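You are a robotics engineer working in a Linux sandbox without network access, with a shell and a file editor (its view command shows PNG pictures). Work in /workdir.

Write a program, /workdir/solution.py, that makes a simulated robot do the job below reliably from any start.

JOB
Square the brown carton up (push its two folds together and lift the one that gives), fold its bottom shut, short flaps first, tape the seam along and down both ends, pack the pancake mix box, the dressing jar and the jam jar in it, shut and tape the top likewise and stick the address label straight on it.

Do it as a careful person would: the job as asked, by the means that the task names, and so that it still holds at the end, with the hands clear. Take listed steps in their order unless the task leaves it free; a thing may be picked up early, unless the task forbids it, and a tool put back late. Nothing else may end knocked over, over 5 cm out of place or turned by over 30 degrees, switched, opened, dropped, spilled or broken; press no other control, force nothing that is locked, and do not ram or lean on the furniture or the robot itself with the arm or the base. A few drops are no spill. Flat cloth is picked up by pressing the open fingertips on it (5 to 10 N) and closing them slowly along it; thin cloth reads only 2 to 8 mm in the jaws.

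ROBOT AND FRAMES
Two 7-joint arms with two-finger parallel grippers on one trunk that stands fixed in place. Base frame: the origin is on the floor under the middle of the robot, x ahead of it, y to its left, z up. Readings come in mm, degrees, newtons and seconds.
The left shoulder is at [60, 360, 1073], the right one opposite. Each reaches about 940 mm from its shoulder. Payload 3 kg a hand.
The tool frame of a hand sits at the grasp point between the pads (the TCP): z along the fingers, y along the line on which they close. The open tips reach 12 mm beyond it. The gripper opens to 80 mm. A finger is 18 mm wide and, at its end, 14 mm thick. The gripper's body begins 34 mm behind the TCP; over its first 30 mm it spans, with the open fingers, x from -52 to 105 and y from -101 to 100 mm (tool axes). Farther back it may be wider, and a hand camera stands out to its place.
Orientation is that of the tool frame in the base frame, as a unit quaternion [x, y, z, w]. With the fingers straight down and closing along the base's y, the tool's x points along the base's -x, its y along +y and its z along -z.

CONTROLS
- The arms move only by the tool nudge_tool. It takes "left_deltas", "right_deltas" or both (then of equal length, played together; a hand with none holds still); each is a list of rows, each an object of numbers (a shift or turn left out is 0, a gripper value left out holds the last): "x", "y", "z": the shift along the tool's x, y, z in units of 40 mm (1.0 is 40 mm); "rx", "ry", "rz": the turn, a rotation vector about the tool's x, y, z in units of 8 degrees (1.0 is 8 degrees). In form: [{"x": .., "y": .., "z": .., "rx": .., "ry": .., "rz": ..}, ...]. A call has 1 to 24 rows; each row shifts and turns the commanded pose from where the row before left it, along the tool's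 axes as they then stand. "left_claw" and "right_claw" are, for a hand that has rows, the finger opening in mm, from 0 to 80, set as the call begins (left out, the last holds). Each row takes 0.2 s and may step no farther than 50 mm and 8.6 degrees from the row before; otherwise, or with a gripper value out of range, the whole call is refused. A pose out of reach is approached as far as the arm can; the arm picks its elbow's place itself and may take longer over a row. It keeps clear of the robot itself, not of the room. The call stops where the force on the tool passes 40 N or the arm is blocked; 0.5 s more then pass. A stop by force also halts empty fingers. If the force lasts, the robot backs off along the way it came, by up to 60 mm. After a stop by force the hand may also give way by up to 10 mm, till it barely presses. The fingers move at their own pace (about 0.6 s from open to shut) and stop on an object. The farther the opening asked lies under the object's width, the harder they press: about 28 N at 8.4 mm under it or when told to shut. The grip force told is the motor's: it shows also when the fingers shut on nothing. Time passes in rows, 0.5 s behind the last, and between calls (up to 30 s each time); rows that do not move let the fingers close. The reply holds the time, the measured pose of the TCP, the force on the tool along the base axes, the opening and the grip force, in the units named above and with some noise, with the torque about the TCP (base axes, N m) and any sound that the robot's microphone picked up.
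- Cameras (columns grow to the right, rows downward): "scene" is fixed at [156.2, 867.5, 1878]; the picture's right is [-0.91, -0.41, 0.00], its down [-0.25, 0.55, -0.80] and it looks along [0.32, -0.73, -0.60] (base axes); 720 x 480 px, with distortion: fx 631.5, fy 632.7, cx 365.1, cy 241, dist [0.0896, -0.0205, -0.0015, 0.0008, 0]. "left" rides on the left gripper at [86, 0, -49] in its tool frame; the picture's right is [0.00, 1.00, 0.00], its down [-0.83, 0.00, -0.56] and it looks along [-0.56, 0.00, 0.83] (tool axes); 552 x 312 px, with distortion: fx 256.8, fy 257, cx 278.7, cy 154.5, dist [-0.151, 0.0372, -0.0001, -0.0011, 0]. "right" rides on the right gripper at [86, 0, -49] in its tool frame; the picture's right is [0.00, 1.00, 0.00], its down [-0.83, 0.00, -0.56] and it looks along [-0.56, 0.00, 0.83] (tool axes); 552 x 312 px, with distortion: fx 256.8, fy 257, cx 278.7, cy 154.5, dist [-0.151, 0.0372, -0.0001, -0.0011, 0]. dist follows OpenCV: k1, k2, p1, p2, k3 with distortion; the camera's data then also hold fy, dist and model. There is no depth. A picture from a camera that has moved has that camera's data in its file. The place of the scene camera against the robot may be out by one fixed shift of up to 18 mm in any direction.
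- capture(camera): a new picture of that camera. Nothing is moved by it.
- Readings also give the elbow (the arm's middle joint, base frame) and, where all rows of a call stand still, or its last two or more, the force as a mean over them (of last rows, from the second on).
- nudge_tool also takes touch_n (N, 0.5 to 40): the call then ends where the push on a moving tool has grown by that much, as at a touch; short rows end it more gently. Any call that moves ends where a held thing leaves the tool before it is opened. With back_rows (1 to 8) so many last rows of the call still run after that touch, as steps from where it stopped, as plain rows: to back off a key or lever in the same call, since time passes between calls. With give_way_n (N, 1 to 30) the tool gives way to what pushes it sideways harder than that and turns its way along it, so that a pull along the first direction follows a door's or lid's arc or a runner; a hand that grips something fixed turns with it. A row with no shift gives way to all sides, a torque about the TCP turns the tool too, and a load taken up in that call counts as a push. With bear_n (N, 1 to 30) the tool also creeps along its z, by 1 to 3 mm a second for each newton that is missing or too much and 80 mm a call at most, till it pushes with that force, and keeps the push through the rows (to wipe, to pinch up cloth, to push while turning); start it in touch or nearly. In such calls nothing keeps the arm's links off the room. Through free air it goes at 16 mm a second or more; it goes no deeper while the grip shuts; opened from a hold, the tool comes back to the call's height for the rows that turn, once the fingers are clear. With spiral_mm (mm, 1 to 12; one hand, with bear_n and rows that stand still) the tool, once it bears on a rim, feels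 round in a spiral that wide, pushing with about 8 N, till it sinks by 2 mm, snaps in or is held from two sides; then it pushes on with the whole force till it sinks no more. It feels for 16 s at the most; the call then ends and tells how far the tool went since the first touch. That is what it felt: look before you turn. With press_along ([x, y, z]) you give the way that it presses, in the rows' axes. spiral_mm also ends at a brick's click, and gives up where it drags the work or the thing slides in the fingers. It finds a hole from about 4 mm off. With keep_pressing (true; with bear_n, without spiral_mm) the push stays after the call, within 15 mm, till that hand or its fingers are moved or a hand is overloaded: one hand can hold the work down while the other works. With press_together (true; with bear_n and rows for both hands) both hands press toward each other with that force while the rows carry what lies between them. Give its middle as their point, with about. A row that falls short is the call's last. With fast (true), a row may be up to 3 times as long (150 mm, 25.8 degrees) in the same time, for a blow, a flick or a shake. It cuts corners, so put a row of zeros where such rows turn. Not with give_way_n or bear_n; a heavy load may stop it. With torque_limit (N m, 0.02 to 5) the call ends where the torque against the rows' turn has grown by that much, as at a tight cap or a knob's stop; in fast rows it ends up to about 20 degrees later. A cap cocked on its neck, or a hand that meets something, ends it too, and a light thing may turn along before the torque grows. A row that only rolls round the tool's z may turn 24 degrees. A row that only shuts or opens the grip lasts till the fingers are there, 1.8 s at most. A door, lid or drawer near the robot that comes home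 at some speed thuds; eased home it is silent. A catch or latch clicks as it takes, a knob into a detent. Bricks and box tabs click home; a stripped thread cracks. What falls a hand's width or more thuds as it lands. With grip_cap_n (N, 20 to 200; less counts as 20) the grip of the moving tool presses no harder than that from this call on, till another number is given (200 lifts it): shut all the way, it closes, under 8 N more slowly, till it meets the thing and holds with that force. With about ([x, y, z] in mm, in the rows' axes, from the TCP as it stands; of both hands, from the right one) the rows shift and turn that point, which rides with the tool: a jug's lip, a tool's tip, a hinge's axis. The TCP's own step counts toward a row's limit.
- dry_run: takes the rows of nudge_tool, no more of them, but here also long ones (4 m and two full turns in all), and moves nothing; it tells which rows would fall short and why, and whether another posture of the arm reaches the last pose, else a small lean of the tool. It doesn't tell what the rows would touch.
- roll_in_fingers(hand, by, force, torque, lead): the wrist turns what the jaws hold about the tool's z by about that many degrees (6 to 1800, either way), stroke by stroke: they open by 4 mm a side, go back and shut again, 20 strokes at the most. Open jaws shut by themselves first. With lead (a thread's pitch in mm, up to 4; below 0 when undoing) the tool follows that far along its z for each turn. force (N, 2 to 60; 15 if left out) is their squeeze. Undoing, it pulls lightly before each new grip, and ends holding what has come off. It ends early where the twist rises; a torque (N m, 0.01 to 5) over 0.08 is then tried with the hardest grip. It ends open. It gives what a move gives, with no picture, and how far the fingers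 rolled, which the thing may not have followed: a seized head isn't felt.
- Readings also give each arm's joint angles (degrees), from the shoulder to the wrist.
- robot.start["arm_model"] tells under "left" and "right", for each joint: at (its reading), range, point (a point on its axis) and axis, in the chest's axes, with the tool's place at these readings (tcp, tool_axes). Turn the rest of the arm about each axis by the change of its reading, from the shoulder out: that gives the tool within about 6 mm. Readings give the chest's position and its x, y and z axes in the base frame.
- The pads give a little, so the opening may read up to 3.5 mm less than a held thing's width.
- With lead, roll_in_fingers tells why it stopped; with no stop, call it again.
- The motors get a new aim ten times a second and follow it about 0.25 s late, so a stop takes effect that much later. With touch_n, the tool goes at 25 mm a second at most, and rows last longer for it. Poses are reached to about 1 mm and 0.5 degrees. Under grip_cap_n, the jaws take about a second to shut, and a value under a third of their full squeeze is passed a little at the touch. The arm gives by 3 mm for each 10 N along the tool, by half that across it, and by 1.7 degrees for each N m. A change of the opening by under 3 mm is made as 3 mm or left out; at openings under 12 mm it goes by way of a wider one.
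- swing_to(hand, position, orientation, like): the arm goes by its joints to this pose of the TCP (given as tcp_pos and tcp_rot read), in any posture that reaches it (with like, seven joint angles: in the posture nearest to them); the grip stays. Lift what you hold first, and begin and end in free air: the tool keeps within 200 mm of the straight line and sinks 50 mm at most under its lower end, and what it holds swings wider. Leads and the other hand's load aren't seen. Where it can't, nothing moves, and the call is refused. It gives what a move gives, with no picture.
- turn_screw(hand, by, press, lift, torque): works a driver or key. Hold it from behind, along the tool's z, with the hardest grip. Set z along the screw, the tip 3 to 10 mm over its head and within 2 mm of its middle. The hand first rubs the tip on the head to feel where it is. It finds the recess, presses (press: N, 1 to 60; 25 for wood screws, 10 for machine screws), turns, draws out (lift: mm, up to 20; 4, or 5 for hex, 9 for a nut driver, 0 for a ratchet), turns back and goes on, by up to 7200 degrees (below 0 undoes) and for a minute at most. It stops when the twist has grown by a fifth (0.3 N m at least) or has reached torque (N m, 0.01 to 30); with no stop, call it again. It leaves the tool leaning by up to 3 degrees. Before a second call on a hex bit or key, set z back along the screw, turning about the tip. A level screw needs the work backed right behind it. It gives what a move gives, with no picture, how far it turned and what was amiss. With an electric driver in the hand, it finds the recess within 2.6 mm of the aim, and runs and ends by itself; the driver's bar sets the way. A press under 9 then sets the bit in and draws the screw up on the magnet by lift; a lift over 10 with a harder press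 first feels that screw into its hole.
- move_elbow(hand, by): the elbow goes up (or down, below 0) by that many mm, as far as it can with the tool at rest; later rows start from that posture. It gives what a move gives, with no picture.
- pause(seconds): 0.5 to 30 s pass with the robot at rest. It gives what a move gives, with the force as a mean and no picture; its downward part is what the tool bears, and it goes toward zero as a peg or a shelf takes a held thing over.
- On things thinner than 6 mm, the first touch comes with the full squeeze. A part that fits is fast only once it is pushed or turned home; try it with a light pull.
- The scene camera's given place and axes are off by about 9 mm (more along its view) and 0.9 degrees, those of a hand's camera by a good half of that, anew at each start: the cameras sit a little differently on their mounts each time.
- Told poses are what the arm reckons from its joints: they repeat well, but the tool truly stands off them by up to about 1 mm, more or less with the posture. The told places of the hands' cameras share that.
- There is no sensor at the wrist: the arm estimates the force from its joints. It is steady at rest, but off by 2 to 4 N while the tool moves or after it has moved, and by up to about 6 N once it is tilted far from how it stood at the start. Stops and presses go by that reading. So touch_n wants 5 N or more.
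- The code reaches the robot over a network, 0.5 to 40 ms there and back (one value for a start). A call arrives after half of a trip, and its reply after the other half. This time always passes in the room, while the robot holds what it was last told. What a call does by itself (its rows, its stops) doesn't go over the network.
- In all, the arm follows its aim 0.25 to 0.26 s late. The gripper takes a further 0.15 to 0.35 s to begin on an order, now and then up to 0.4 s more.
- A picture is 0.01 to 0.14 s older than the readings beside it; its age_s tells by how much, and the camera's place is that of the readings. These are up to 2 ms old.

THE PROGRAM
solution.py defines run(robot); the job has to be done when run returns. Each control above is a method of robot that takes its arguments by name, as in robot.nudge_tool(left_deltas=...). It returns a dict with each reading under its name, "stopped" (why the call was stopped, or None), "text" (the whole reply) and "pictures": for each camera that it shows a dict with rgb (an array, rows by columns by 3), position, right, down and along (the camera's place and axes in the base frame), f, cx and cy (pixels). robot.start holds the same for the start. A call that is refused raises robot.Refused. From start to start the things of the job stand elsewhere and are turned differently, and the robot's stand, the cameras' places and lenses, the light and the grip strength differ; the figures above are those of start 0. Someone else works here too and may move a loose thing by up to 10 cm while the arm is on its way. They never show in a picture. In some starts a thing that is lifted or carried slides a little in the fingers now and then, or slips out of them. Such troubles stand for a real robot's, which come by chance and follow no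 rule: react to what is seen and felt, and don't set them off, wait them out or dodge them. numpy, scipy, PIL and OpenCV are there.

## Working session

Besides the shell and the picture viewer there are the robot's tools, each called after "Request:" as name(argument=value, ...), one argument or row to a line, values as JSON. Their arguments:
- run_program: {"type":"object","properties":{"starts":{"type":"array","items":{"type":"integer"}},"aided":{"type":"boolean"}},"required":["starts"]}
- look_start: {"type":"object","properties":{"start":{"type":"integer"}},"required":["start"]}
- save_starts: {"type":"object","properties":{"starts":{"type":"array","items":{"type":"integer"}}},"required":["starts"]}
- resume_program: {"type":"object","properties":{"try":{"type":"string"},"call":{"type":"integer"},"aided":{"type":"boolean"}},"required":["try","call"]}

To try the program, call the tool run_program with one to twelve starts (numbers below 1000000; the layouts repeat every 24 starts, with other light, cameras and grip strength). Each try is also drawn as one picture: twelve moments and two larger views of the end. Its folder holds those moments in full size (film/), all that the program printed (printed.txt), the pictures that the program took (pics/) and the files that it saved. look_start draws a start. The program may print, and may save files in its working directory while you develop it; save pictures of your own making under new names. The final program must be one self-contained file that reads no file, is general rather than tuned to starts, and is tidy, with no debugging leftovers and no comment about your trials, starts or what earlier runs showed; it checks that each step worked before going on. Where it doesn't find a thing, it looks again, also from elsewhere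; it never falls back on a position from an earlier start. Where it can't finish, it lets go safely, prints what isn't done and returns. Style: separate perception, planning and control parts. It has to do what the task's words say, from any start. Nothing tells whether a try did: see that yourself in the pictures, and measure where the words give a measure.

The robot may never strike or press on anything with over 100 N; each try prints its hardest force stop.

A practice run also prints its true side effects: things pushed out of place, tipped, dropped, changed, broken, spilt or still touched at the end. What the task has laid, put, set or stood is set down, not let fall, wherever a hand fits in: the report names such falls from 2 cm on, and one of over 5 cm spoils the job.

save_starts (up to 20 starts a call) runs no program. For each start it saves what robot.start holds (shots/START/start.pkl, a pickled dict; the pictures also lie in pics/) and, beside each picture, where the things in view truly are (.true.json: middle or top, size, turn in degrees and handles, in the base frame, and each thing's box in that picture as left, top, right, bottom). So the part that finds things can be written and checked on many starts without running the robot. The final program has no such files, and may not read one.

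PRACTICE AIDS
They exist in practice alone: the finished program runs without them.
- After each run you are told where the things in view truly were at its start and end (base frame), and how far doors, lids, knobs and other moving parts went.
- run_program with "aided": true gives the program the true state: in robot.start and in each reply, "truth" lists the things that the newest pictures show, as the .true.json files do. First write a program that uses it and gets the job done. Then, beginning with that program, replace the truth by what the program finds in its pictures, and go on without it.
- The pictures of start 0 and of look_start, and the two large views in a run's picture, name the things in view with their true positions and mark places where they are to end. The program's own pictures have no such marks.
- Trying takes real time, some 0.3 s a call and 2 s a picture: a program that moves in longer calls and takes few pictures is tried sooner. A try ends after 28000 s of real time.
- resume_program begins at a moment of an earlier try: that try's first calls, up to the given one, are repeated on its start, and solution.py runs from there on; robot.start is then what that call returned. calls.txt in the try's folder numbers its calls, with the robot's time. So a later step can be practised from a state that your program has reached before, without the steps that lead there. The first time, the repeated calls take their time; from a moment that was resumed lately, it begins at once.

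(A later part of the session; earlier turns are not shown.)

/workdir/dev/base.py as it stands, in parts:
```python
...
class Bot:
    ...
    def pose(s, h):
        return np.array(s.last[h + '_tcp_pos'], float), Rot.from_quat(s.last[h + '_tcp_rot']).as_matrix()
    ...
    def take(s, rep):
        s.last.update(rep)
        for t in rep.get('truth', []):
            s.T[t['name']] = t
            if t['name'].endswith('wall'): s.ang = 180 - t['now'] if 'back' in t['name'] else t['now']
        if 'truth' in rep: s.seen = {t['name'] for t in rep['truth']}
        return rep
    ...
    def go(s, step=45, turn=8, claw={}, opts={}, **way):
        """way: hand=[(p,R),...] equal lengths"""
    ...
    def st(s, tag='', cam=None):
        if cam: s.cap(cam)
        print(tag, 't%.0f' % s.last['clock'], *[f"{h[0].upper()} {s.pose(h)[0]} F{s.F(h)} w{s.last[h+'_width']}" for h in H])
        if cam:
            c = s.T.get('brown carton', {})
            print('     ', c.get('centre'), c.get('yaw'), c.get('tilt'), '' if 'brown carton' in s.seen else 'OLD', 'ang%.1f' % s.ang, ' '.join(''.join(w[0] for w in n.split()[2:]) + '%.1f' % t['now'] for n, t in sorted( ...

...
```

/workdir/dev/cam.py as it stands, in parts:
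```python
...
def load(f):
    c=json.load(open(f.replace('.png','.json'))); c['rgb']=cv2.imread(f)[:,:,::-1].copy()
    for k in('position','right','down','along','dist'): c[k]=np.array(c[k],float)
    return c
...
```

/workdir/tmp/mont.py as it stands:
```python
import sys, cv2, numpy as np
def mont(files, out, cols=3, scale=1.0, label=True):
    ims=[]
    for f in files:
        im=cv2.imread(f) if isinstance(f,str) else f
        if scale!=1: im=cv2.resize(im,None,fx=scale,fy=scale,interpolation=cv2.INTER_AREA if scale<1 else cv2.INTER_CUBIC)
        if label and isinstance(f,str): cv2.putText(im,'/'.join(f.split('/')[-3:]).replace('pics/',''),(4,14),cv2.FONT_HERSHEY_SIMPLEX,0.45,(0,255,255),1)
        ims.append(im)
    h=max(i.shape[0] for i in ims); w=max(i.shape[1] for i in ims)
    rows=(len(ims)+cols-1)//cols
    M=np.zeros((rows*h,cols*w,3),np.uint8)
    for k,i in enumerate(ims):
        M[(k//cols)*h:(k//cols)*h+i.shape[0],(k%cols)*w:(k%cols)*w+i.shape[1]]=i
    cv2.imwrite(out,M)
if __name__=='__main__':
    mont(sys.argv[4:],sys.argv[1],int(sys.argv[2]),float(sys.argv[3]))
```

```bash
cd /workdir; ls; ls dev runs; cat dev/base.py; cat solution.py | sed -n '/^def run/,$p'
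```

```text
dev
pics
runs
shots
solution.py
start0
tmp
dev:
base.py
cam.py
kin.py

runs:
002_start1
004_start8
005_start0
005_start1
005_start10
005_start12
005_start13
005_start15
005_start16
005_start2
005_start3
005_start4
005_start5
005_start6
006_start1
007_start7
008_start11
009_start11
010_start11
011_start11
012_start1
013_start1
import math, time, json
import numpy as np
import cv2
from scipy.spatial.transform import Rotation as Rot
np.set_printoptions(precision=1, suppress=True, linewidth=200)
A = lambda *v: np.array(v, float)
def unit(v):
    v = np.asarray(v, float)
    return v / np.linalg.norm(v)

def frame(z, y=None, x=None):
    z = unit(z)
    if y is not None:
        y = np.asarray(y, float); y = unit(y - z * (y @ z)); x = np.cross(y, z)
    else:
        x = np.asarray(x, float); x = unit(x - z * (x @ z)); y = np.cross(z, x)
    return np.column_stack([x, y, z])
def rot(axis, deg): return Rot.from_rotvec(unit(axis) * math.radians(deg)).as_matrix()
DOWN = frame([0, 0, -1], y=[0, 1, 0])
CAM_POS = np.array([86., 0, -49])
CAM_R = frame([-0.5638, 0, 0.8259], x=[0, 1, 0])
H = ('left', 'right')

class Bot:
    def __init__(s, robot):
        s.r = robot; s.ang = -1
        s.last = dict(robot.start)
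        s.T = {t['name']: t for t in robot.start.get('truth', [])}
        s.cmd = {h: s.pose(h) for h in H}
    def pose(s, h):
        return np.array(s.last[h + '_tcp_pos'], float), Rot.from_quat(s.last[h + '_tcp_rot']).as_matrix()
    def F(s, h): return np.array(s.last[h + '_contact_force'])
    def take(s, rep):
        s.last.update(rep)
        for t in rep.get('truth', []):
            s.T[t['name']] = t
            if t['name'].endswith('wall'): s.ang = 180 - t['now'] if 'back' in t['name'] else t['now']
        if 'truth' in rep: s.seen = {t['name'] for t in rep['truth']}
        return rep
    def rows(s, p0, R0, path):
        out = []
        for p, R in path:
            d = R0.T @ (p - p0) / 40
            w = Rot.from_matrix(R0.T @ R).as_rotvec(degrees=True) / 8
            out.append(dict(x=d[0], y=d[1], z=d[2], rx=w[0], ry=w[1], rz=w[2]))
            p0, R0 = p, R
        return [{k: float(v) for k, v in r.items()} for r in out]
    def go(s, step=45, turn=8, claw={}, opts={}, **way):
        """way: hand=[(p,R),...] equal lengths"""
        cur = {h: s.cmd[h] for h in way}; paths = {h: [] for h in way}; start = dict(cur)
        for k in range(len(next(iter(way.values())))):
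            n = 1; seg = {}
            for h in way:
                p0, R0 = cur[h]; p1, R1 = way[h][k]
                p1 = p0 if p1 is None else np.asarray(p1, float); R1 = R0 if R1 is None else R1
                w = Rot.from_matrix(R0.T @ R1).as_rotvec()
                n = max(n, math.ceil(np.linalg.norm(p1 - p0) / step), math.ceil(np.degrees(np.linalg.norm(w)) / turn))
                seg[h] = p0, R0, p1, w; cur[h] = p1, R1
            for h, (p0, R0, p1, w) in seg.items():
                paths[h] += [(p0 + (p1 - p0) * i / n, R0 @ Rot.from_rotvec(w * i / n).as_matrix()) for i in range(1, n + 1)]
        N = len(paths[h])
        for i in range(0, N, 24):
            a = {h + '_deltas': s.rows(*(s.cmd[h] if i == 0 else paths[h][i - 1]), paths[h][i:i + 24]) for h in way}
            a.update({h + '_claw': v for h, v in claw.items()})
            rep = s.take(s.r.nudge_tool(**a, **opts))
            if rep['stopped']: print('stopped', rep['stopped'][:110]); break
        for h in way:
            s.cmd[h] = s.pose(h) if rep['stopped'] or 'bear_n' in opts or np.linalg.norm(s.pose(h)[0] - cur[h][0]) > 14 else cur[h]
        s.err = {h: s.pose(h)[0] - cur[h][0] for h in way}
        for h in way:
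            if np.linalg.norm(s.err[h]) > 14 and not rep['stopped']: print('  miss', h, s.err[h], s.last[h + '_joint angles'])
        snd = [l for l in rep['text'].split('\n') if not l.startswith(('left', 'right', 'chest', 'clock', 'stop'))]
        if snd: print('  TEXT', snd)
        return rep
    def move(s, h, p, R=None, claw=None, step=45, turn=8, **kw):
        return s.go(step, turn, {} if claw is None else {h: claw}, kw, **{h: [(p, R)]})
    def grip(s, h, w, **kw):
        return s.take(s.r.nudge_tool(**{h + '_deltas': [{}], h + '_claw': w}, **kw))
    def swing(s, h, p, R, **kw):
        rep = s.take(s.r.swing_to(hand=h, position=[float(v) for v in p], orientation=[float(v) for v in Rot.from_matrix(R).as_quat()], **kw))
        s.cmd[h] = s.pose(h); return rep
    def cap(s, c='scene'): return s.take(s.r.capture(camera=c))
    def look(s, h, eye, at, right):
        R = frame(np.asarray(at, float) - eye, x=right) @ CAM_R.T
        s.move(h, np.asarray(eye, float) - R @ CAM_POS, R)
        return s.cap(h)
    def st(s, tag='', cam=None):
        if cam: s.cap(cam)
        print(tag, 't%.0f' % s.last['clock'], *[f"{h[0].upper()} {s.pose(h)[0]} F{s.F(h)} w{s.last[h+'_width']}" for h in H])
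        if cam:
            c = s.T.get('brown carton', {})
            print('     ', c.get('centre'), c.get('yaw'), c.get('tilt'), '' if 'brown carton' in s.seen else 'OLD', 'ang%.1f' % s.ang, ' '.join(''.join(w[0] for w in n.split()[2:]) + '%.1f' % t['now'] for n, t in sorted(s.T.items()) if 'flap' in n and abs(t['now']) > 1 and n in s.seen))

def gun(b):
    t = b.T['red tape gun']; a = math.radians(t['yaw'])
    print('gun', t['centre'], t['yaw'], t['tilt'])
    return np.array(t['centre']), A(math.cos(a), math.sin(a), 0), A(-math.sin(a), math.cos(a), 0)
def gunpose(c, pitch, pull, up=A(0, 0, 1), sx=-1):
    a = math.radians(pitch); pull = unit(pull)
    u = -(math.cos(a) * pull + math.sin(a) * up); v = -math.sin(a) * pull + math.cos(a) * up
    return np.asarray(c, float) - 183.5 * u + 32 * v, frame(-np.cross(u, v), x=sx * u)
def run(robot):
    b = Bot(robot)
    b.go(claw=dict(left=80, right=30), left=[([500, 150, 1050], DOWN)], right=[([660, -350, 900], DOWN)])
    b.move('right', [660, -350, 790])
    b.move('right', [660, -350, 761], step=5)
    b.move('right', [580, -340, 761], step=3)
    b.move('right', [580, -340, 900], claw=44)
    b.look('right', A(720, -480, 1050), [890, -520, 760], [0, 1, 0])
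    g, u, v = gun(b)
    hub = g + 37.5 * u + 12.5 * v; hub[2] = 793
    d = unit((hub - [60, -360, 0]) * [1, 1, 0]); side = A(-d[1], d[0], 0)
    R = frame(d * math.sin(0.35) - A(0, 0, math.cos(0.35)), y=side)
    tip = R @ [9, 0, 12]
    b.move('right', hub - tip + [0, 0, 30], R)
    b.move('right', hub - tip + [0, 0, 4], R, step=10); b.st('above')
    b.move('right', hub - tip + [0, 0, -7], R, step=2); b.st('press')
    b.move('right', hub - tip + [-125, 50, -6], R, step=4); b.st('drag')
    b.move('right', hub - tip + [-125, 50, 60], R)
    b.look('right', A(660, -480, 1020), [790, -480, 760], [0, 1, 0])
    g, u, v = gun(b)
    p = g - 42 * u - 17 * v
    R = frame([0, 0, -1], x=-u)
    b.move('right', p + [0, 0, 80], R, claw=50)
    b.move('right', p, R, step=10); b.st('at')
    b.grip('right', 0); b.st('grip')
    b.move('right', p + [0, 0, 150], R, step=15); b.st('lift', 'right'); gun(b)
    b.move('right', [650, -400, 1000], frame([0, 0, -1], x=[-1, 0, 0]), step=25, turn=5)
    b.move('right', *gunpose([830, -330, 830], 45, [-1, 0, 0]), step=25, turn=5); b.st('mid')
    b.look('left', A(740, -130, 900), [790, -330, 790], [1, 0, 0]); gun(b)
    for c, p in [([830, -330, 760], 45), ([830, -330, 753], 45), ([830, -330, 749], 45), ([800, -330, 749], 45), ([760, -330, 749], 45), ([750, -330, 790], 45)]:
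        b.move('right', *gunpose(c, p, [-1, 0, 0]), step=4); b.st(str(c), 'left'); print(b.last['right_wrist_torque'])
```

```bash
cd /workdir; ls runs/013_start1 runs/013_start1/pics; cat runs/013_start1/calls.txt | cut -c1-150; cat dev/kin.py; cat dev/cam.py
```

```text
runs/013_start1:
calls.txt
film
film.png
pics
printed.txt
solution.py

runs/013_start1/pics:
000_left.json
000_left.png
000_right.json
000_right.png
000_scene.json
000_scene.png
011_right.json
011_right.png
020_right.json
020_right.png
027_right.json
027_right.png
032_left.json
032_left.png
035_left.json
035_left.png
037_left.json
037_left.png
039_left.json
039_left.png
041_left.json
041_left.png
044_left.json
044_left.png
046_left.json
046_left.png
1 2.7 s nudge_tool
2 4.0 s nudge_tool
3 5.8 s nudge_tool
4 11.1 s nudge_tool
5 12.2 s nudge_tool
6 14.3 s nudge_tool
7 16.4 s nudge_tool
8 16.4 s capture
9 18.1 s nudge_tool
10 19.3 s nudge_tool
11 21.0 s nudge_tool
12 26.3 s nudge_tool
13 28.9 s nudge_tool
14 29.8 s nudge_tool
15 31.3 s nudge_tool
16 31.3 s capture
17 34.0 s nudge_tool
18 36.2 s nudge_tool
19 37.5 s nudge_tool
20 40.0 s nudge_tool
21 40.1 s capture
22 43.8 s nudge_tool
23 48.4 s nudge_tool
24 51.7 s nudge_tool
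25 51.7 s capture
26 55.9 s nudge_tool
27 55.9 s capture
28 56.8 s nudge_tool
29 56.9 s capture
30 57.6 s nudge_tool
31 57.7 s capture
32 59.8 s nudge_tool
33 59.8 s capture
34 62.4 s nudge_tool
35 62.4 s capture
36 65.2 s nudge_tool
37 65.2 s capture
import numpy as np, pickle
from scipy.spatial.transform import Rotation as Rot
_m = pickle.load(open('/workdir/shots/0/start.pkl','rb'))
CHEST=np.array([0,0,1073.])
def rodr(a,t):
    K=np.array([[0,-a[2],a[1]],[a[2],0,-a[0]],[-a[1],a[0],0]])
    return np.eye(3)+np.sin(t)*K+(1-np.cos(t))*K@K
class Arm:
    def __init__(s,h,model=None):
        m=(model or _m['arm_model'])[h]
        s.at=np.array(m['at']); s.rng=np.array(m['range']); s.pt=np.array(m['point'])+CHEST
        s.ax=np.array(m['axis']); s.ax/=np.linalg.norm(s.ax,axis=1)[:,None]
        s.tcp=np.array(m['tcp'])+CHEST; s.R=np.array(m['tool_axes']).T
    def fk(s,q):
        R=np.eye(3);t=np.zeros(3);P=[];A=[]
        for i in range(7):
            a=R@s.ax[i];p=R@s.pt[i]+t;P.append(p);A.append(a)
            Q=rodr(a,np.radians(q[i]-s.at[i])); R=Q@R; t=Q@(t-p)+p
        return R@s.tcp+t,R@s.R,np.array(P),np.array(A)
    def ik(s,p,R,q0=None,it=60,margin=3,null=0.02):
        q=np.array(s.at if q0 is None else q0,float); mid=s.rng.mean(1); half=(s.rng[:,1]-s.rng[:,0])/2
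        for k in range(it):
            x,Q,P,A=s.fk(q)
            e=np.r_[(p-x)/300,Rot.from_matrix(R@Q.T).as_rotvec()]
            if np.linalg.norm(e)<1e-3 and k>3: break
            J=np.vstack([np.cross(A,x-P).T/300,A.T])
            free=np.ones(7)
            for _ in range(3):
                Jf=J*free
                Ji=Jf.T@np.linalg.inv(Jf@Jf.T+1e-3*np.eye(6))
                dq=np.degrees(Ji@e)+free*((np.eye(7)-Ji@Jf)@(-null*half*((q-mid)/half)**5*5))
                dq*=min(1,15/max(1e-9,np.abs(dq).max()))
                bad=((q+dq<s.rng[:,0]+margin)&(dq<0))|((q+dq>s.rng[:,1]-margin)&(dq>0))
                if not (bad&(free>0)).any(): break
                free[bad]=0
            q=np.clip(q+dq,s.rng[:,0]+margin,s.rng[:,1]-margin)
        x,Q,P,A=s.fk(q)
        return q,np.linalg.norm(p-x),np.degrees(np.linalg.norm(Rot.from_matrix(R@Q.T).as_rotvec()))
ARM={h:Arm(h) for h in('left','right')}
def postures(h,p,R,n=40,seed=0):
    a=ARM[h]; rs=np.random.RandomState(seed); out=[]
    for k in range(n):
        q0=a.at if k==0 else rs.uniform(a.rng[:,0]*0.7,a.rng[:,1]*0.8)
        q,e,er=a.ik(np.array(p,float),R,q0,it=80)
        if e<1.5 and er<1:
            m=np.min(np.minimum(q-a.rng[:,0],a.rng[:,1]-q))
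            if all(np.abs(q-o[0]).max()>35 for o in out): out.append((q,m,a.fk(q)[2][3]))
    return sorted(out,key=lambda o:-o[1])
import numpy as np, json, cv2
def load(f):
    c=json.load(open(f.replace('.png','.json'))); c['rgb']=cv2.imread(f)[:,:,::-1].copy()
    for k in('position','right','down','along','dist'): c[k]=np.array(c[k],float)
    return c
def K(c): return np.array([[c['f'],0,c['cx']],[0,c['fy'],c['cy']],[0,0,1]])
def project(c,P):
    P=np.asarray(P,float); d=(P-c['position'])@np.array([c['right'],c['down'],c['along']]).T
    z=np.maximum(d[...,2],1e-6); x=d[...,0]/z; y=d[...,1]/z; r=x*x+y*y; k1,k2,p1,p2,k3=c['dist']
    s=1+k1*r+k2*r*r+k3*r**3
    return np.stack([c['f']*(x*s+2*p1*x*y+p2*(r+2*x*x))+c['cx'],c['fy']*(y*s+p1*(r+2*y*y)+2*p2*x*y)+c['cy']],-1)
def ray(c,uv):
    n=cv2.undistortPointsIter(np.asarray(uv,float).reshape(-1,1,2),K(c),c['dist'],None,None,(3,30,1e-6)).reshape(-1,2)
    return np.c_[n,np.ones(len(n))]@np.array([c['right'],c['down'],c['along']])
def onz(c,uv,z):
    r=ray(c,uv); return c['position']+r*((z-c['position'][2])/r[:,2])[:,None]
def ortho(c,o,u,v,w,h,s=1.0):
    i,j=np.meshgrid(np.arange(int(w*s))/s,np.arange(int(h*s))/s)
    uv=project(c,np.asarray(o,float)+i[...,None]*np.asarray(u,float)+j[...,None]*np.asarray(v,float)).astype(np.float32)
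    return cv2.remap(c['rgb'],uv[...,0],uv[...,1],cv2.INTER_CUBIC)
```

```bash
cd /workdir; python tmp/mont.py tmp/m.png 2 1.4 runs/013_start1/pics/03[59]_left.png runs/013_start1/pics/04[146]_left.png runs/013_start1/pics/032_left.png; cat runs/013_start1/printed.txt | tail -30
```

```text
above t19 L [ 500.   150.  1050.2] F[ 2.4 -0.8  0.7] w79.9 R [ 902.2 -486.7  812.9] F[0.7 1.1 0.7] w44.5
press t21 L [ 499.8  150.1 1050.3] F[ 2.5 -0.9  0.6] w79.9 R [ 902.9 -486.9  807.6] F[-2.   0.7  6.9] w44.5
drag t29 L [ 499.9  150.1 1050.2] F[ 2.9 -0.4  0.8] w79.9 R [ 780.5 -437.6  808.3] F[ 3.2 -1.5 10. ] w44.5
gun [788.0, -482.0, 769.0] 75.0 0
at t36 L [ 499.9  150.  1050.2] F[2.  1.4 0.2] w79.9 R [ 793.8 -526.6  769.2] F[-0.2 -0.7 -0.1] w50.7
grip t38 L [ 500.   149.9 1050.2] F[2.2 1.3 0.2] w79.9 R [ 793.7 -526.6  769. ] F[ 0.  -0.9 -0.5] w21.8
lift t40 L [ 500.2  149.8 1050.1] F[2.5 0.2 0.5] w79.9 R [ 793.9 -527.1  918.7] F[-0.1 -0.2 -4.5] w21.8
      [584.0, -274.0, 742.0] -83.0 0  ang2.0 
gun [788.0, -483.0, 919.0] 75.0 0
mid t48 L [ 500.   150.1 1050.2] F[ 2.1 -0.4  0.9] w79.9 R [ 723.2 -330.6  983.4] F[-0.1  1.2 -5. ] w21.8
  miss left [-19.   25.7  10.1] [32.6, 75.2, 16.2, 30.5, -2.9, 51.9, -40.2]
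gun [765.0, -328.0, 966.0] 5.0 92
[830, -330, 760] t56 L [ 740.1 -201.4  906.2] F[ 3.1  2.1 -0.2] w79.9 R [ 723.2 -329.8  913.8] F[-0.1  2.2 -5.4] w21.8
      [584.0, -274.0, 742.0] -83.0 0  ang2.0 
[0.51, 0.58, 0.0]
[830, -330, 753] t57 L [ 740.1 -201.4  906.2] F[ 3.1  2.2 -0.2] w79.9 R [ 723.3 -330.1  906.6] F[ 0.7  1.8 -5.2] w21.8
      [584.0, -274.0, 742.0] -83.0 0  ang2.0 
[0.54, 0.54, 0.07]
[830, -330, 749] t58 L [ 740.1 -201.3  906.3] F[ 3.2  2.1 -0.2] w79.9 R [ 723.6 -330.   903.7] F[ 0.7  1.1 -1.7] w21.8
      [584.0, -274.0, 742.0] -83.0 0  ang2.0 
[0.48, 0.11, 0.07]
[800, -330, 749] t60 L [ 740.1 -201.3  906.2] F[ 3.2  2.2 -0.3] w79.9 R [ 692.3 -330.1  903.5] F[ 1.6  2.  -1.4] w21.8
      [584.0, -274.0, 742.0] -83.0 0  ang2.0 
[0.59, 0.13, 0.1]
[760, -330, 749] t62 L [ 740.  -201.4  906.2] F[ 3.3  2.1 -0.1] w79.9 R [ 653.1 -329.7  903.3] F[ 0.2  1.3 -1.6] w21.8
      [584.0, -274.0, 742.0] -83.0 0  ang2.0 
[0.48, -0.04, -0.02]
[750, -330, 790] t65 L [ 740.2 -201.4  906.1] F[ 3.5  2.1 -0.2] w79.9 R [ 643.1 -329.6  943.6] F[ 0.   2.2 -5.6] w21.8
      [584.0, -274.0, 742.0] -83.0 0  ang2.0 
[0.6, 0.55, -0.04]
```

View /workdir/tmp/m.png

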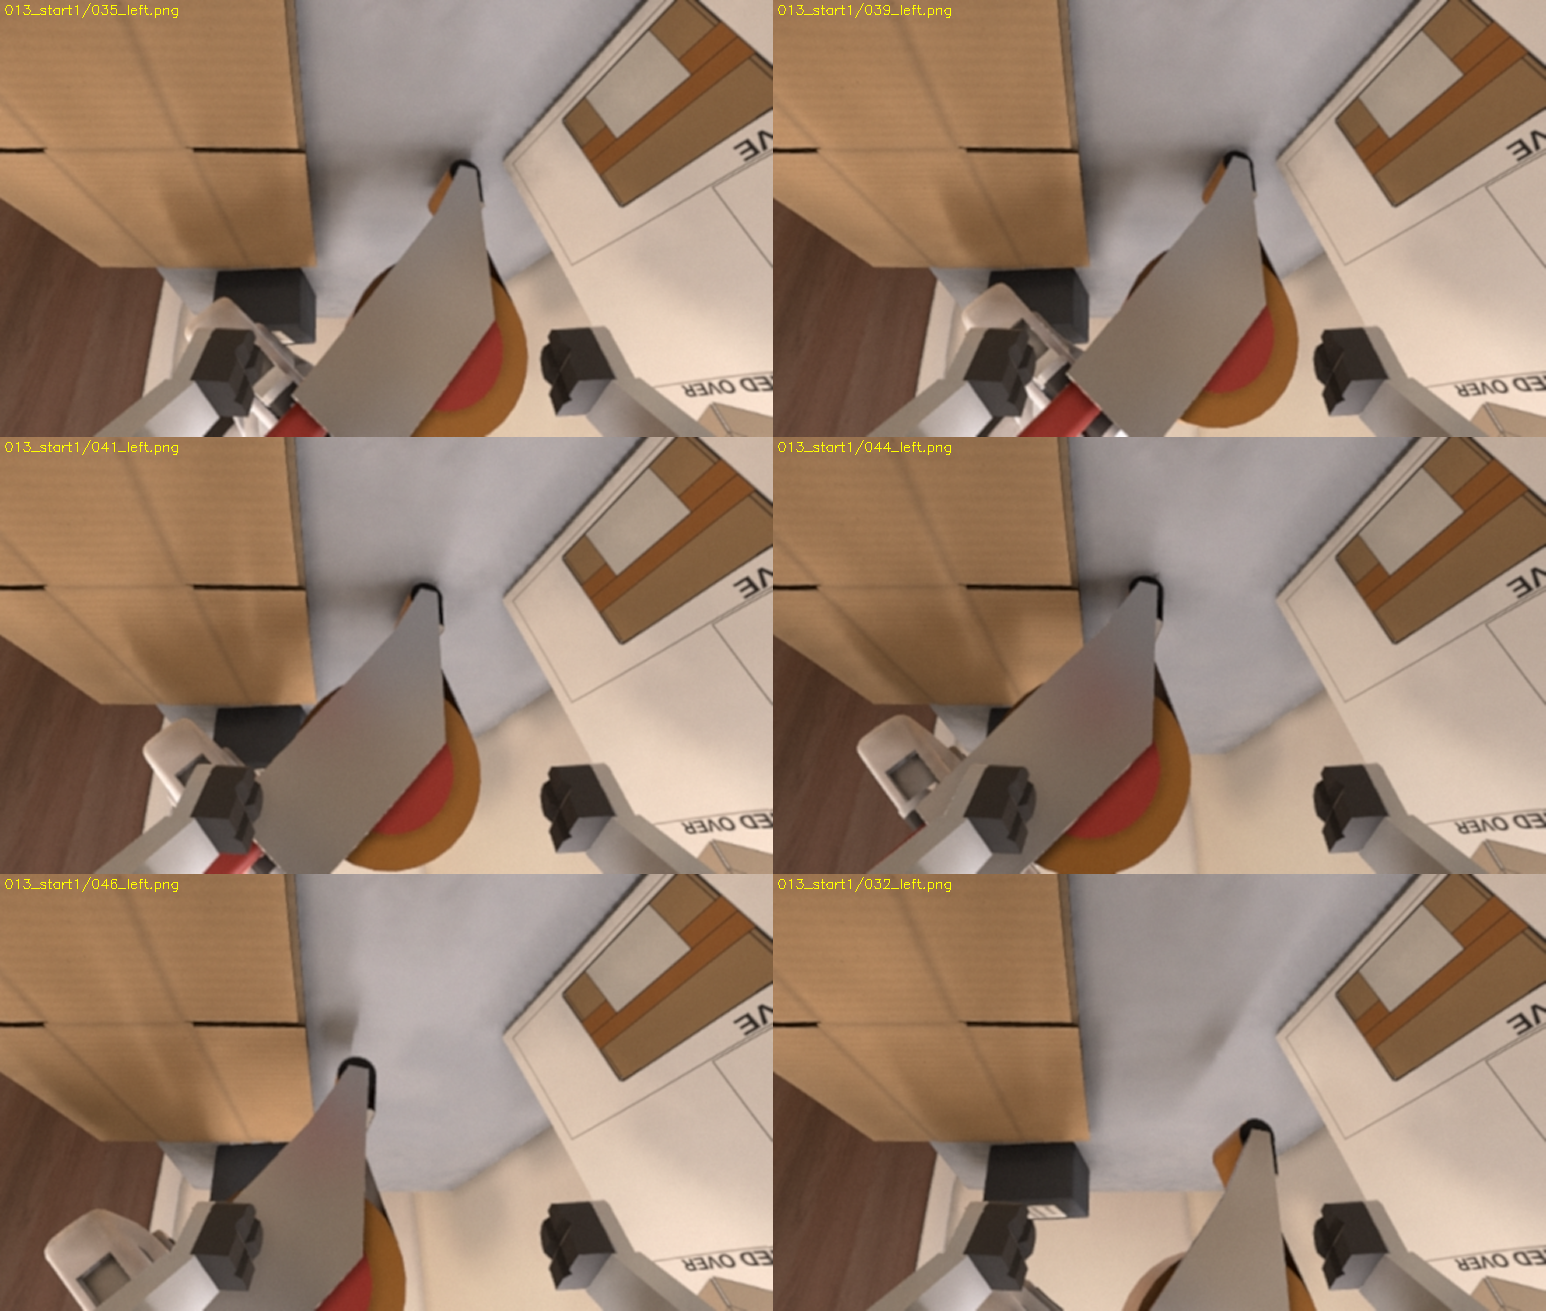

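View /workdir/start0/pics/000_scene.png

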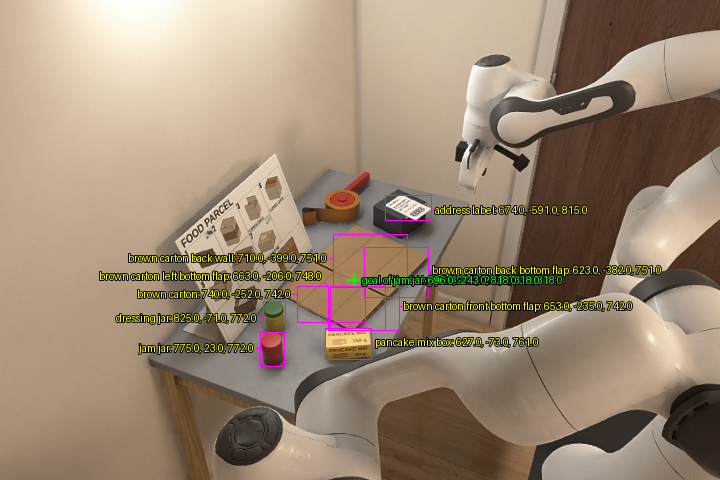

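```bash
cd /workdir; sed -n '/^def run/,$p' runs/011_start11/solution.py; cat runs/011_start11/printed.txt | cut -c1-200 | tail -42; cat runs/011_start11/calls.txt | tr '\n' ';'; python -c "
import json
for t in json.load(open('shots/11/pics/000_scene.true.json')): print(t)" 2>/dev/null | cut -c1-260 || ls shots/11 shots/11/pics
```

```text
def run(robot):
    b = Bot(robot)
    b.go(claw=dict(left=0, right=30), left=[([600, 0, 1000], frame([0, 0, -1], x=[0, -1, 0]))], right=[([707, -330, 900], DOWN)])
    b.move('right', [707, -330, 790])
    b.move('right', [707, -330, 761], step=5)
    b.move('right', [630, -295, 761], step=3)
    b.move('right', [630, -295, 850], claw=0); b.st('up', 'right')
    RR = rot([1, 0, 0], 10) @ frame([0, 0, -1], x=[0, 1, 0]); RL = rot([1, 0, 0], -10) @ frame([0, 0, -1], x=[0, -1, 0])
    c = np.array(b.T['brown carton']['centre'])
    yl = c[1] + 105 + 11; yr = c[1] - 255 - 11; x = c[0]
    zl, zr = 754.5, 759.5
    b.go(left=[([x, yl + 5, 850], RL)], right=[([x, yr - 5, 850], RR)])
    b.go(step=10, left=[([x, yl + 5, zl + 10], RL)], right=[([x, yr - 5, zr + 10], RR)])
    b.go(step=2, left=[([x, yl + 5, zl], RL)], right=[([x, yr - 5, zr], RR)]); b.st('down')
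    for push, up in [(4, 0), (8, 0), (8, 8)]:
        b.go(step=2, left=[([x, yl - push, zl], RL)], right=[([x, yr + push, zr + up], RR)]); b.st('in %d %d' % (push, up), 'scene')
    for a, push in [(10, 8), (20, 6), (30, 5), (40, 4), (50, 4), (58, 4)]:
        y = c[1] - 105 - 150 * math.cos(math.radians(a)) - 11 + push; z = zr + 150 * math.sin(math.radians(a)) - 5
        b.go(step=3, left=[([x, yl - push, zl], RL)], right=[([x, y, z], RR)]); b.st('arc %d' % a, 'scene')
    for a in [50, 40, 30, 20]:
        y = c[1] - 105 - 150 * math.cos(math.radians(a)) - 11 ; z = zr + 150 * math.sin(math.radians(a)) - 5
        b.go(step=3, left=[([x, yl, zl], RL)], right=[([x, y, z], RR)]); b.st('arc %d' % a, 'scene')
    b.move('right', b.cmd['right'][0] + [0, -20, 0], step=3); b.st('back', 'scene')
    b.take(robot.pause(seconds=10)); b.st('later', 'scene')
up t14 L [599.6   0.1 999.7] F[-0.5  0.3 -0.6] w0.0 R [ 628.6 -295.3  849.9] F[-1.1  0.4 -2. ] w0.0
      [642.0, -230.0, 742.0] -91.0 0  ang2.0 
down t21 L [ 642.2 -109.9  754. ] F[-0.5  1.7  2.1] w0.0 R [ 640.6 -501.5  759.8] F[0.5 0.8 3.1] w0.0
in 4 0 t23 L [ 643.  -115.2  753.9] F[-0.7  8.4  1. ] w0.0 R [ 640.9 -496.2  760.3] F[ 0.5 -8.1  0.4] w0.0
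      [642.0, -231.0, 742.0] -91.0 0  ang2.0 
in 8 0 t24 L [ 644.2 -116.2  754.1] F[-1.  15.6  1.9] w0.0 R [ 641.3 -496.3  761.3] F[  0.1 -14.2   1.1] w0.0
      [643.0, -231.0, 742.0] -91.0 0  ang2.6 
in 8 8 t25 L [ 644.3 -116.4  754.1] F[-0.5 15.1  1.4] w0.0 R [ 640.2 -496.   769.6] F[  1.2 -14.3   1. ] w0.0
      [643.0, -231.0, 742.0] -92.0 0  ang5.8 
arc 10 t27 L [ 644.3 -116.5  754.1] F[-0.3 14.4  1.4] w0.0 R [ 640.9 -494.2  783.2] F[  0.4 -12.8   1.1] w0.0
      [643.0, -231.0, 742.0] -91.0 0  ang11.0 
arc 20 t29 L [ 644.1 -116.5  754.1] F[ 0.2 12.1  0.5] w0.0 R [ 641.6 -487.1  808.5] F[  0.  -11.8   2.7] w0.0
      [643.0, -232.0, 742.0] -91.0 0  ang21.1 
arc 30 t32 L [ 644.  -116.5  754.1] F[1.3 9.6 2.2] w0.0 R [ 641.9 -475.7  833.2] F[-0.3 -7.1  5.2] w0.0
      [643.0, -232.0, 742.0] -91.0 0  ang31.7 
arc 40 t34 L [ 644.  -116.5  754.1] F[0.6 8.2 1.7] w0.0 R [ 641.3 -460.9  853.6] F[ 0.  -4.4  2.3] w0.0
      [643.0, -233.0, 742.0] -91.0 0  ang41.6 
arc 50 t36 L [ 645.3 -113.3  754.6] F[-3.3 15.7  1.4] w0.0 R [ 641.1 -448.2  872.5] F[  1.2 -17.9   0.9] w0.0
      [644.0, -231.0, 746.0] -92.0 2  ang45.1 
  miss right [ -0.8 -15.5   4.2] [3.2, 22.4, -12.8, 118.0, 20.4, 42.8, 66.8]
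arc 58 t38 L [ 647.3 -108.9  756.7] F[-5.8 27.7  6.2] w0.0 R [ 641.2 -437.   885.9] F[  0.3 -28.8   1.9] w0.0
      [644.0, -230.0, 748.0] -92.0 4  ang48.8 
arc 50 t40 L [ 646.8 -108.5  757.4] F[-0.5 18.1  5.9] w0.0 R [ 642.5 -439.6  870.9] F[  0.2 -23.3   6.4] w0.0
      [645.0, -230.0, 742.0] -92.0 0  ang51.1 
arc 40 t42 L [ 645.2 -109.8  754.7] F[ 1.4 13.   3.1] w0.0 R [ 643.  -453.3  854.4] F[  0.4 -15.1  12.7] w0.0
      [645.0, -226.0, 742.0] -91.0 0  ang42.1 
arc 30 t45 L [ 644.5 -110.   754.4] F[-0.1 13.4  2.7] w0.0 R [ 643.2 -470.1  831.2] F[  1.7 -16.4   9.3] w0.0
      [644.0, -226.0, 742.0] -91.0 0  ang31.0 
arc 20 t47 L [ 644.4 -109.6  754.2] F[-1.2 14.9  3.8] w0.0 R [ 643.2 -481.1  805.8] F[  1.6 -16.5   6.4] w0.0
      [644.0, -225.0, 742.0] -91.0 0  ang20.2 
  miss right [-0.2 16.3 -5. ] [-4.2, 34.5, -10.3, 112.5, 26.2, 39.7, 55.2]
back t49 L [ 642.2 -115.3  754.1] F[1.2 4.2 1.7] w0.0 R [ 641.8 -490.7  800.8] F[ 0.  -0.8  0.8] w0.0
      [642.0, -231.0, 742.0] -91.0 0  ang18.0 
later t60 L [ 642.2 -115.3  754.1] F[1.8 4.3 1.7] w0.0 R [ 641.9 -490.7  800.8] F[ 0.1 -0.8  0.7] w0.0
      [642.0, -231.0, 742.0] -91.0 0  ang17.9 
1 3.2 s nudge_tool;2 4.4 s nudge_tool;3 6.1 s nudge_tool;4 11.4 s nudge_tool;5 13.0 s nudge_tool;6 14.4 s nudge_tool;7 14.4 s capture;8 17.4 s nudge_tool;9 19.7 s nudge_tool;10 21.3 s nudge_tool;11 22.8 s nudge_tool;12 22.8 s capture;13 23.8 s nudge_tool;14 23.8 s capture;15 25.2 s nudge_tool;16 25.2 s capture;17 26.7 s nudge_tool;18 26.8 s capture;19 29.1 s nudge_tool;20 29.1 s capture;21 31.5 s nudge_tool;22 31.5 s capture;23 33.9 s nudge_tool;24 33.9 s capture;25 36.2 s nudge_tool;26 36.3 s capture;27 38.2 s nudge_tool;28 38.2 s capture;29 40.0 s nudge_tool;30 40.0 s capture;31 42.4 s nudge_tool;32 42.4 s capture;33 44.8 s nudge_tool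;34 44.8 s capture;35 47.1 s nudge_tool;36 47.2 s capture;37 49.1 s nudge_tool;38 49.1 s capture;39 59.7 s pause;40 59.7 s capture;time_s
things
```

```bash
cd /workdir; cat >> dev/base.py <<'EOF'
def sync(b):
    b.take(b.r.pause(seconds=0.5)); b.cmd = {h: b.pose(h) for h in H}
def parts(b):
    print('      ', ' '.join(''.join(w[0] for w in n.split()[2:]) + '=%.1f' % t['now'] for n, t in sorted(b.T.items()) if 'now' in t and n in b.seen))
EOF
cat > tmp/mk.sh <<'EOF'
#!/bin/bash
# usage: tmp/mk.sh <<EOF (run function)
cat /workdir/dev/base.py - > /workdir/solution.py
python -m py_compile /workdir/solution.py
EOF
chmod +x tmp/mk.sh
tmp/mk.sh <<'EOF'
def run(robot):
    b = Bot(robot)
    L, RL = b.pose('left'); P, RR = b.pose('right')
    for dy in (5, 10, 20):
        b.go(step=3, left=[(L + [0, dy, 0], RL)], right=[(P + [0, -dy, dy * 0.5], RR)]); b.st('out', 'scene'); parts(b)
    b.go(left=[(L + [0, 25, 150], RL)], right=[(P + [0, -60, 100], RR)]); b.st('out', 'scene'); parts(b)
    b.take(robot.pause(seconds=20)); b.st('later', 'scene'); parts(b)
    for n, t in b.T.items():
        if 'carton' in n: print(t)
EOF
```

```text
(no output)
```

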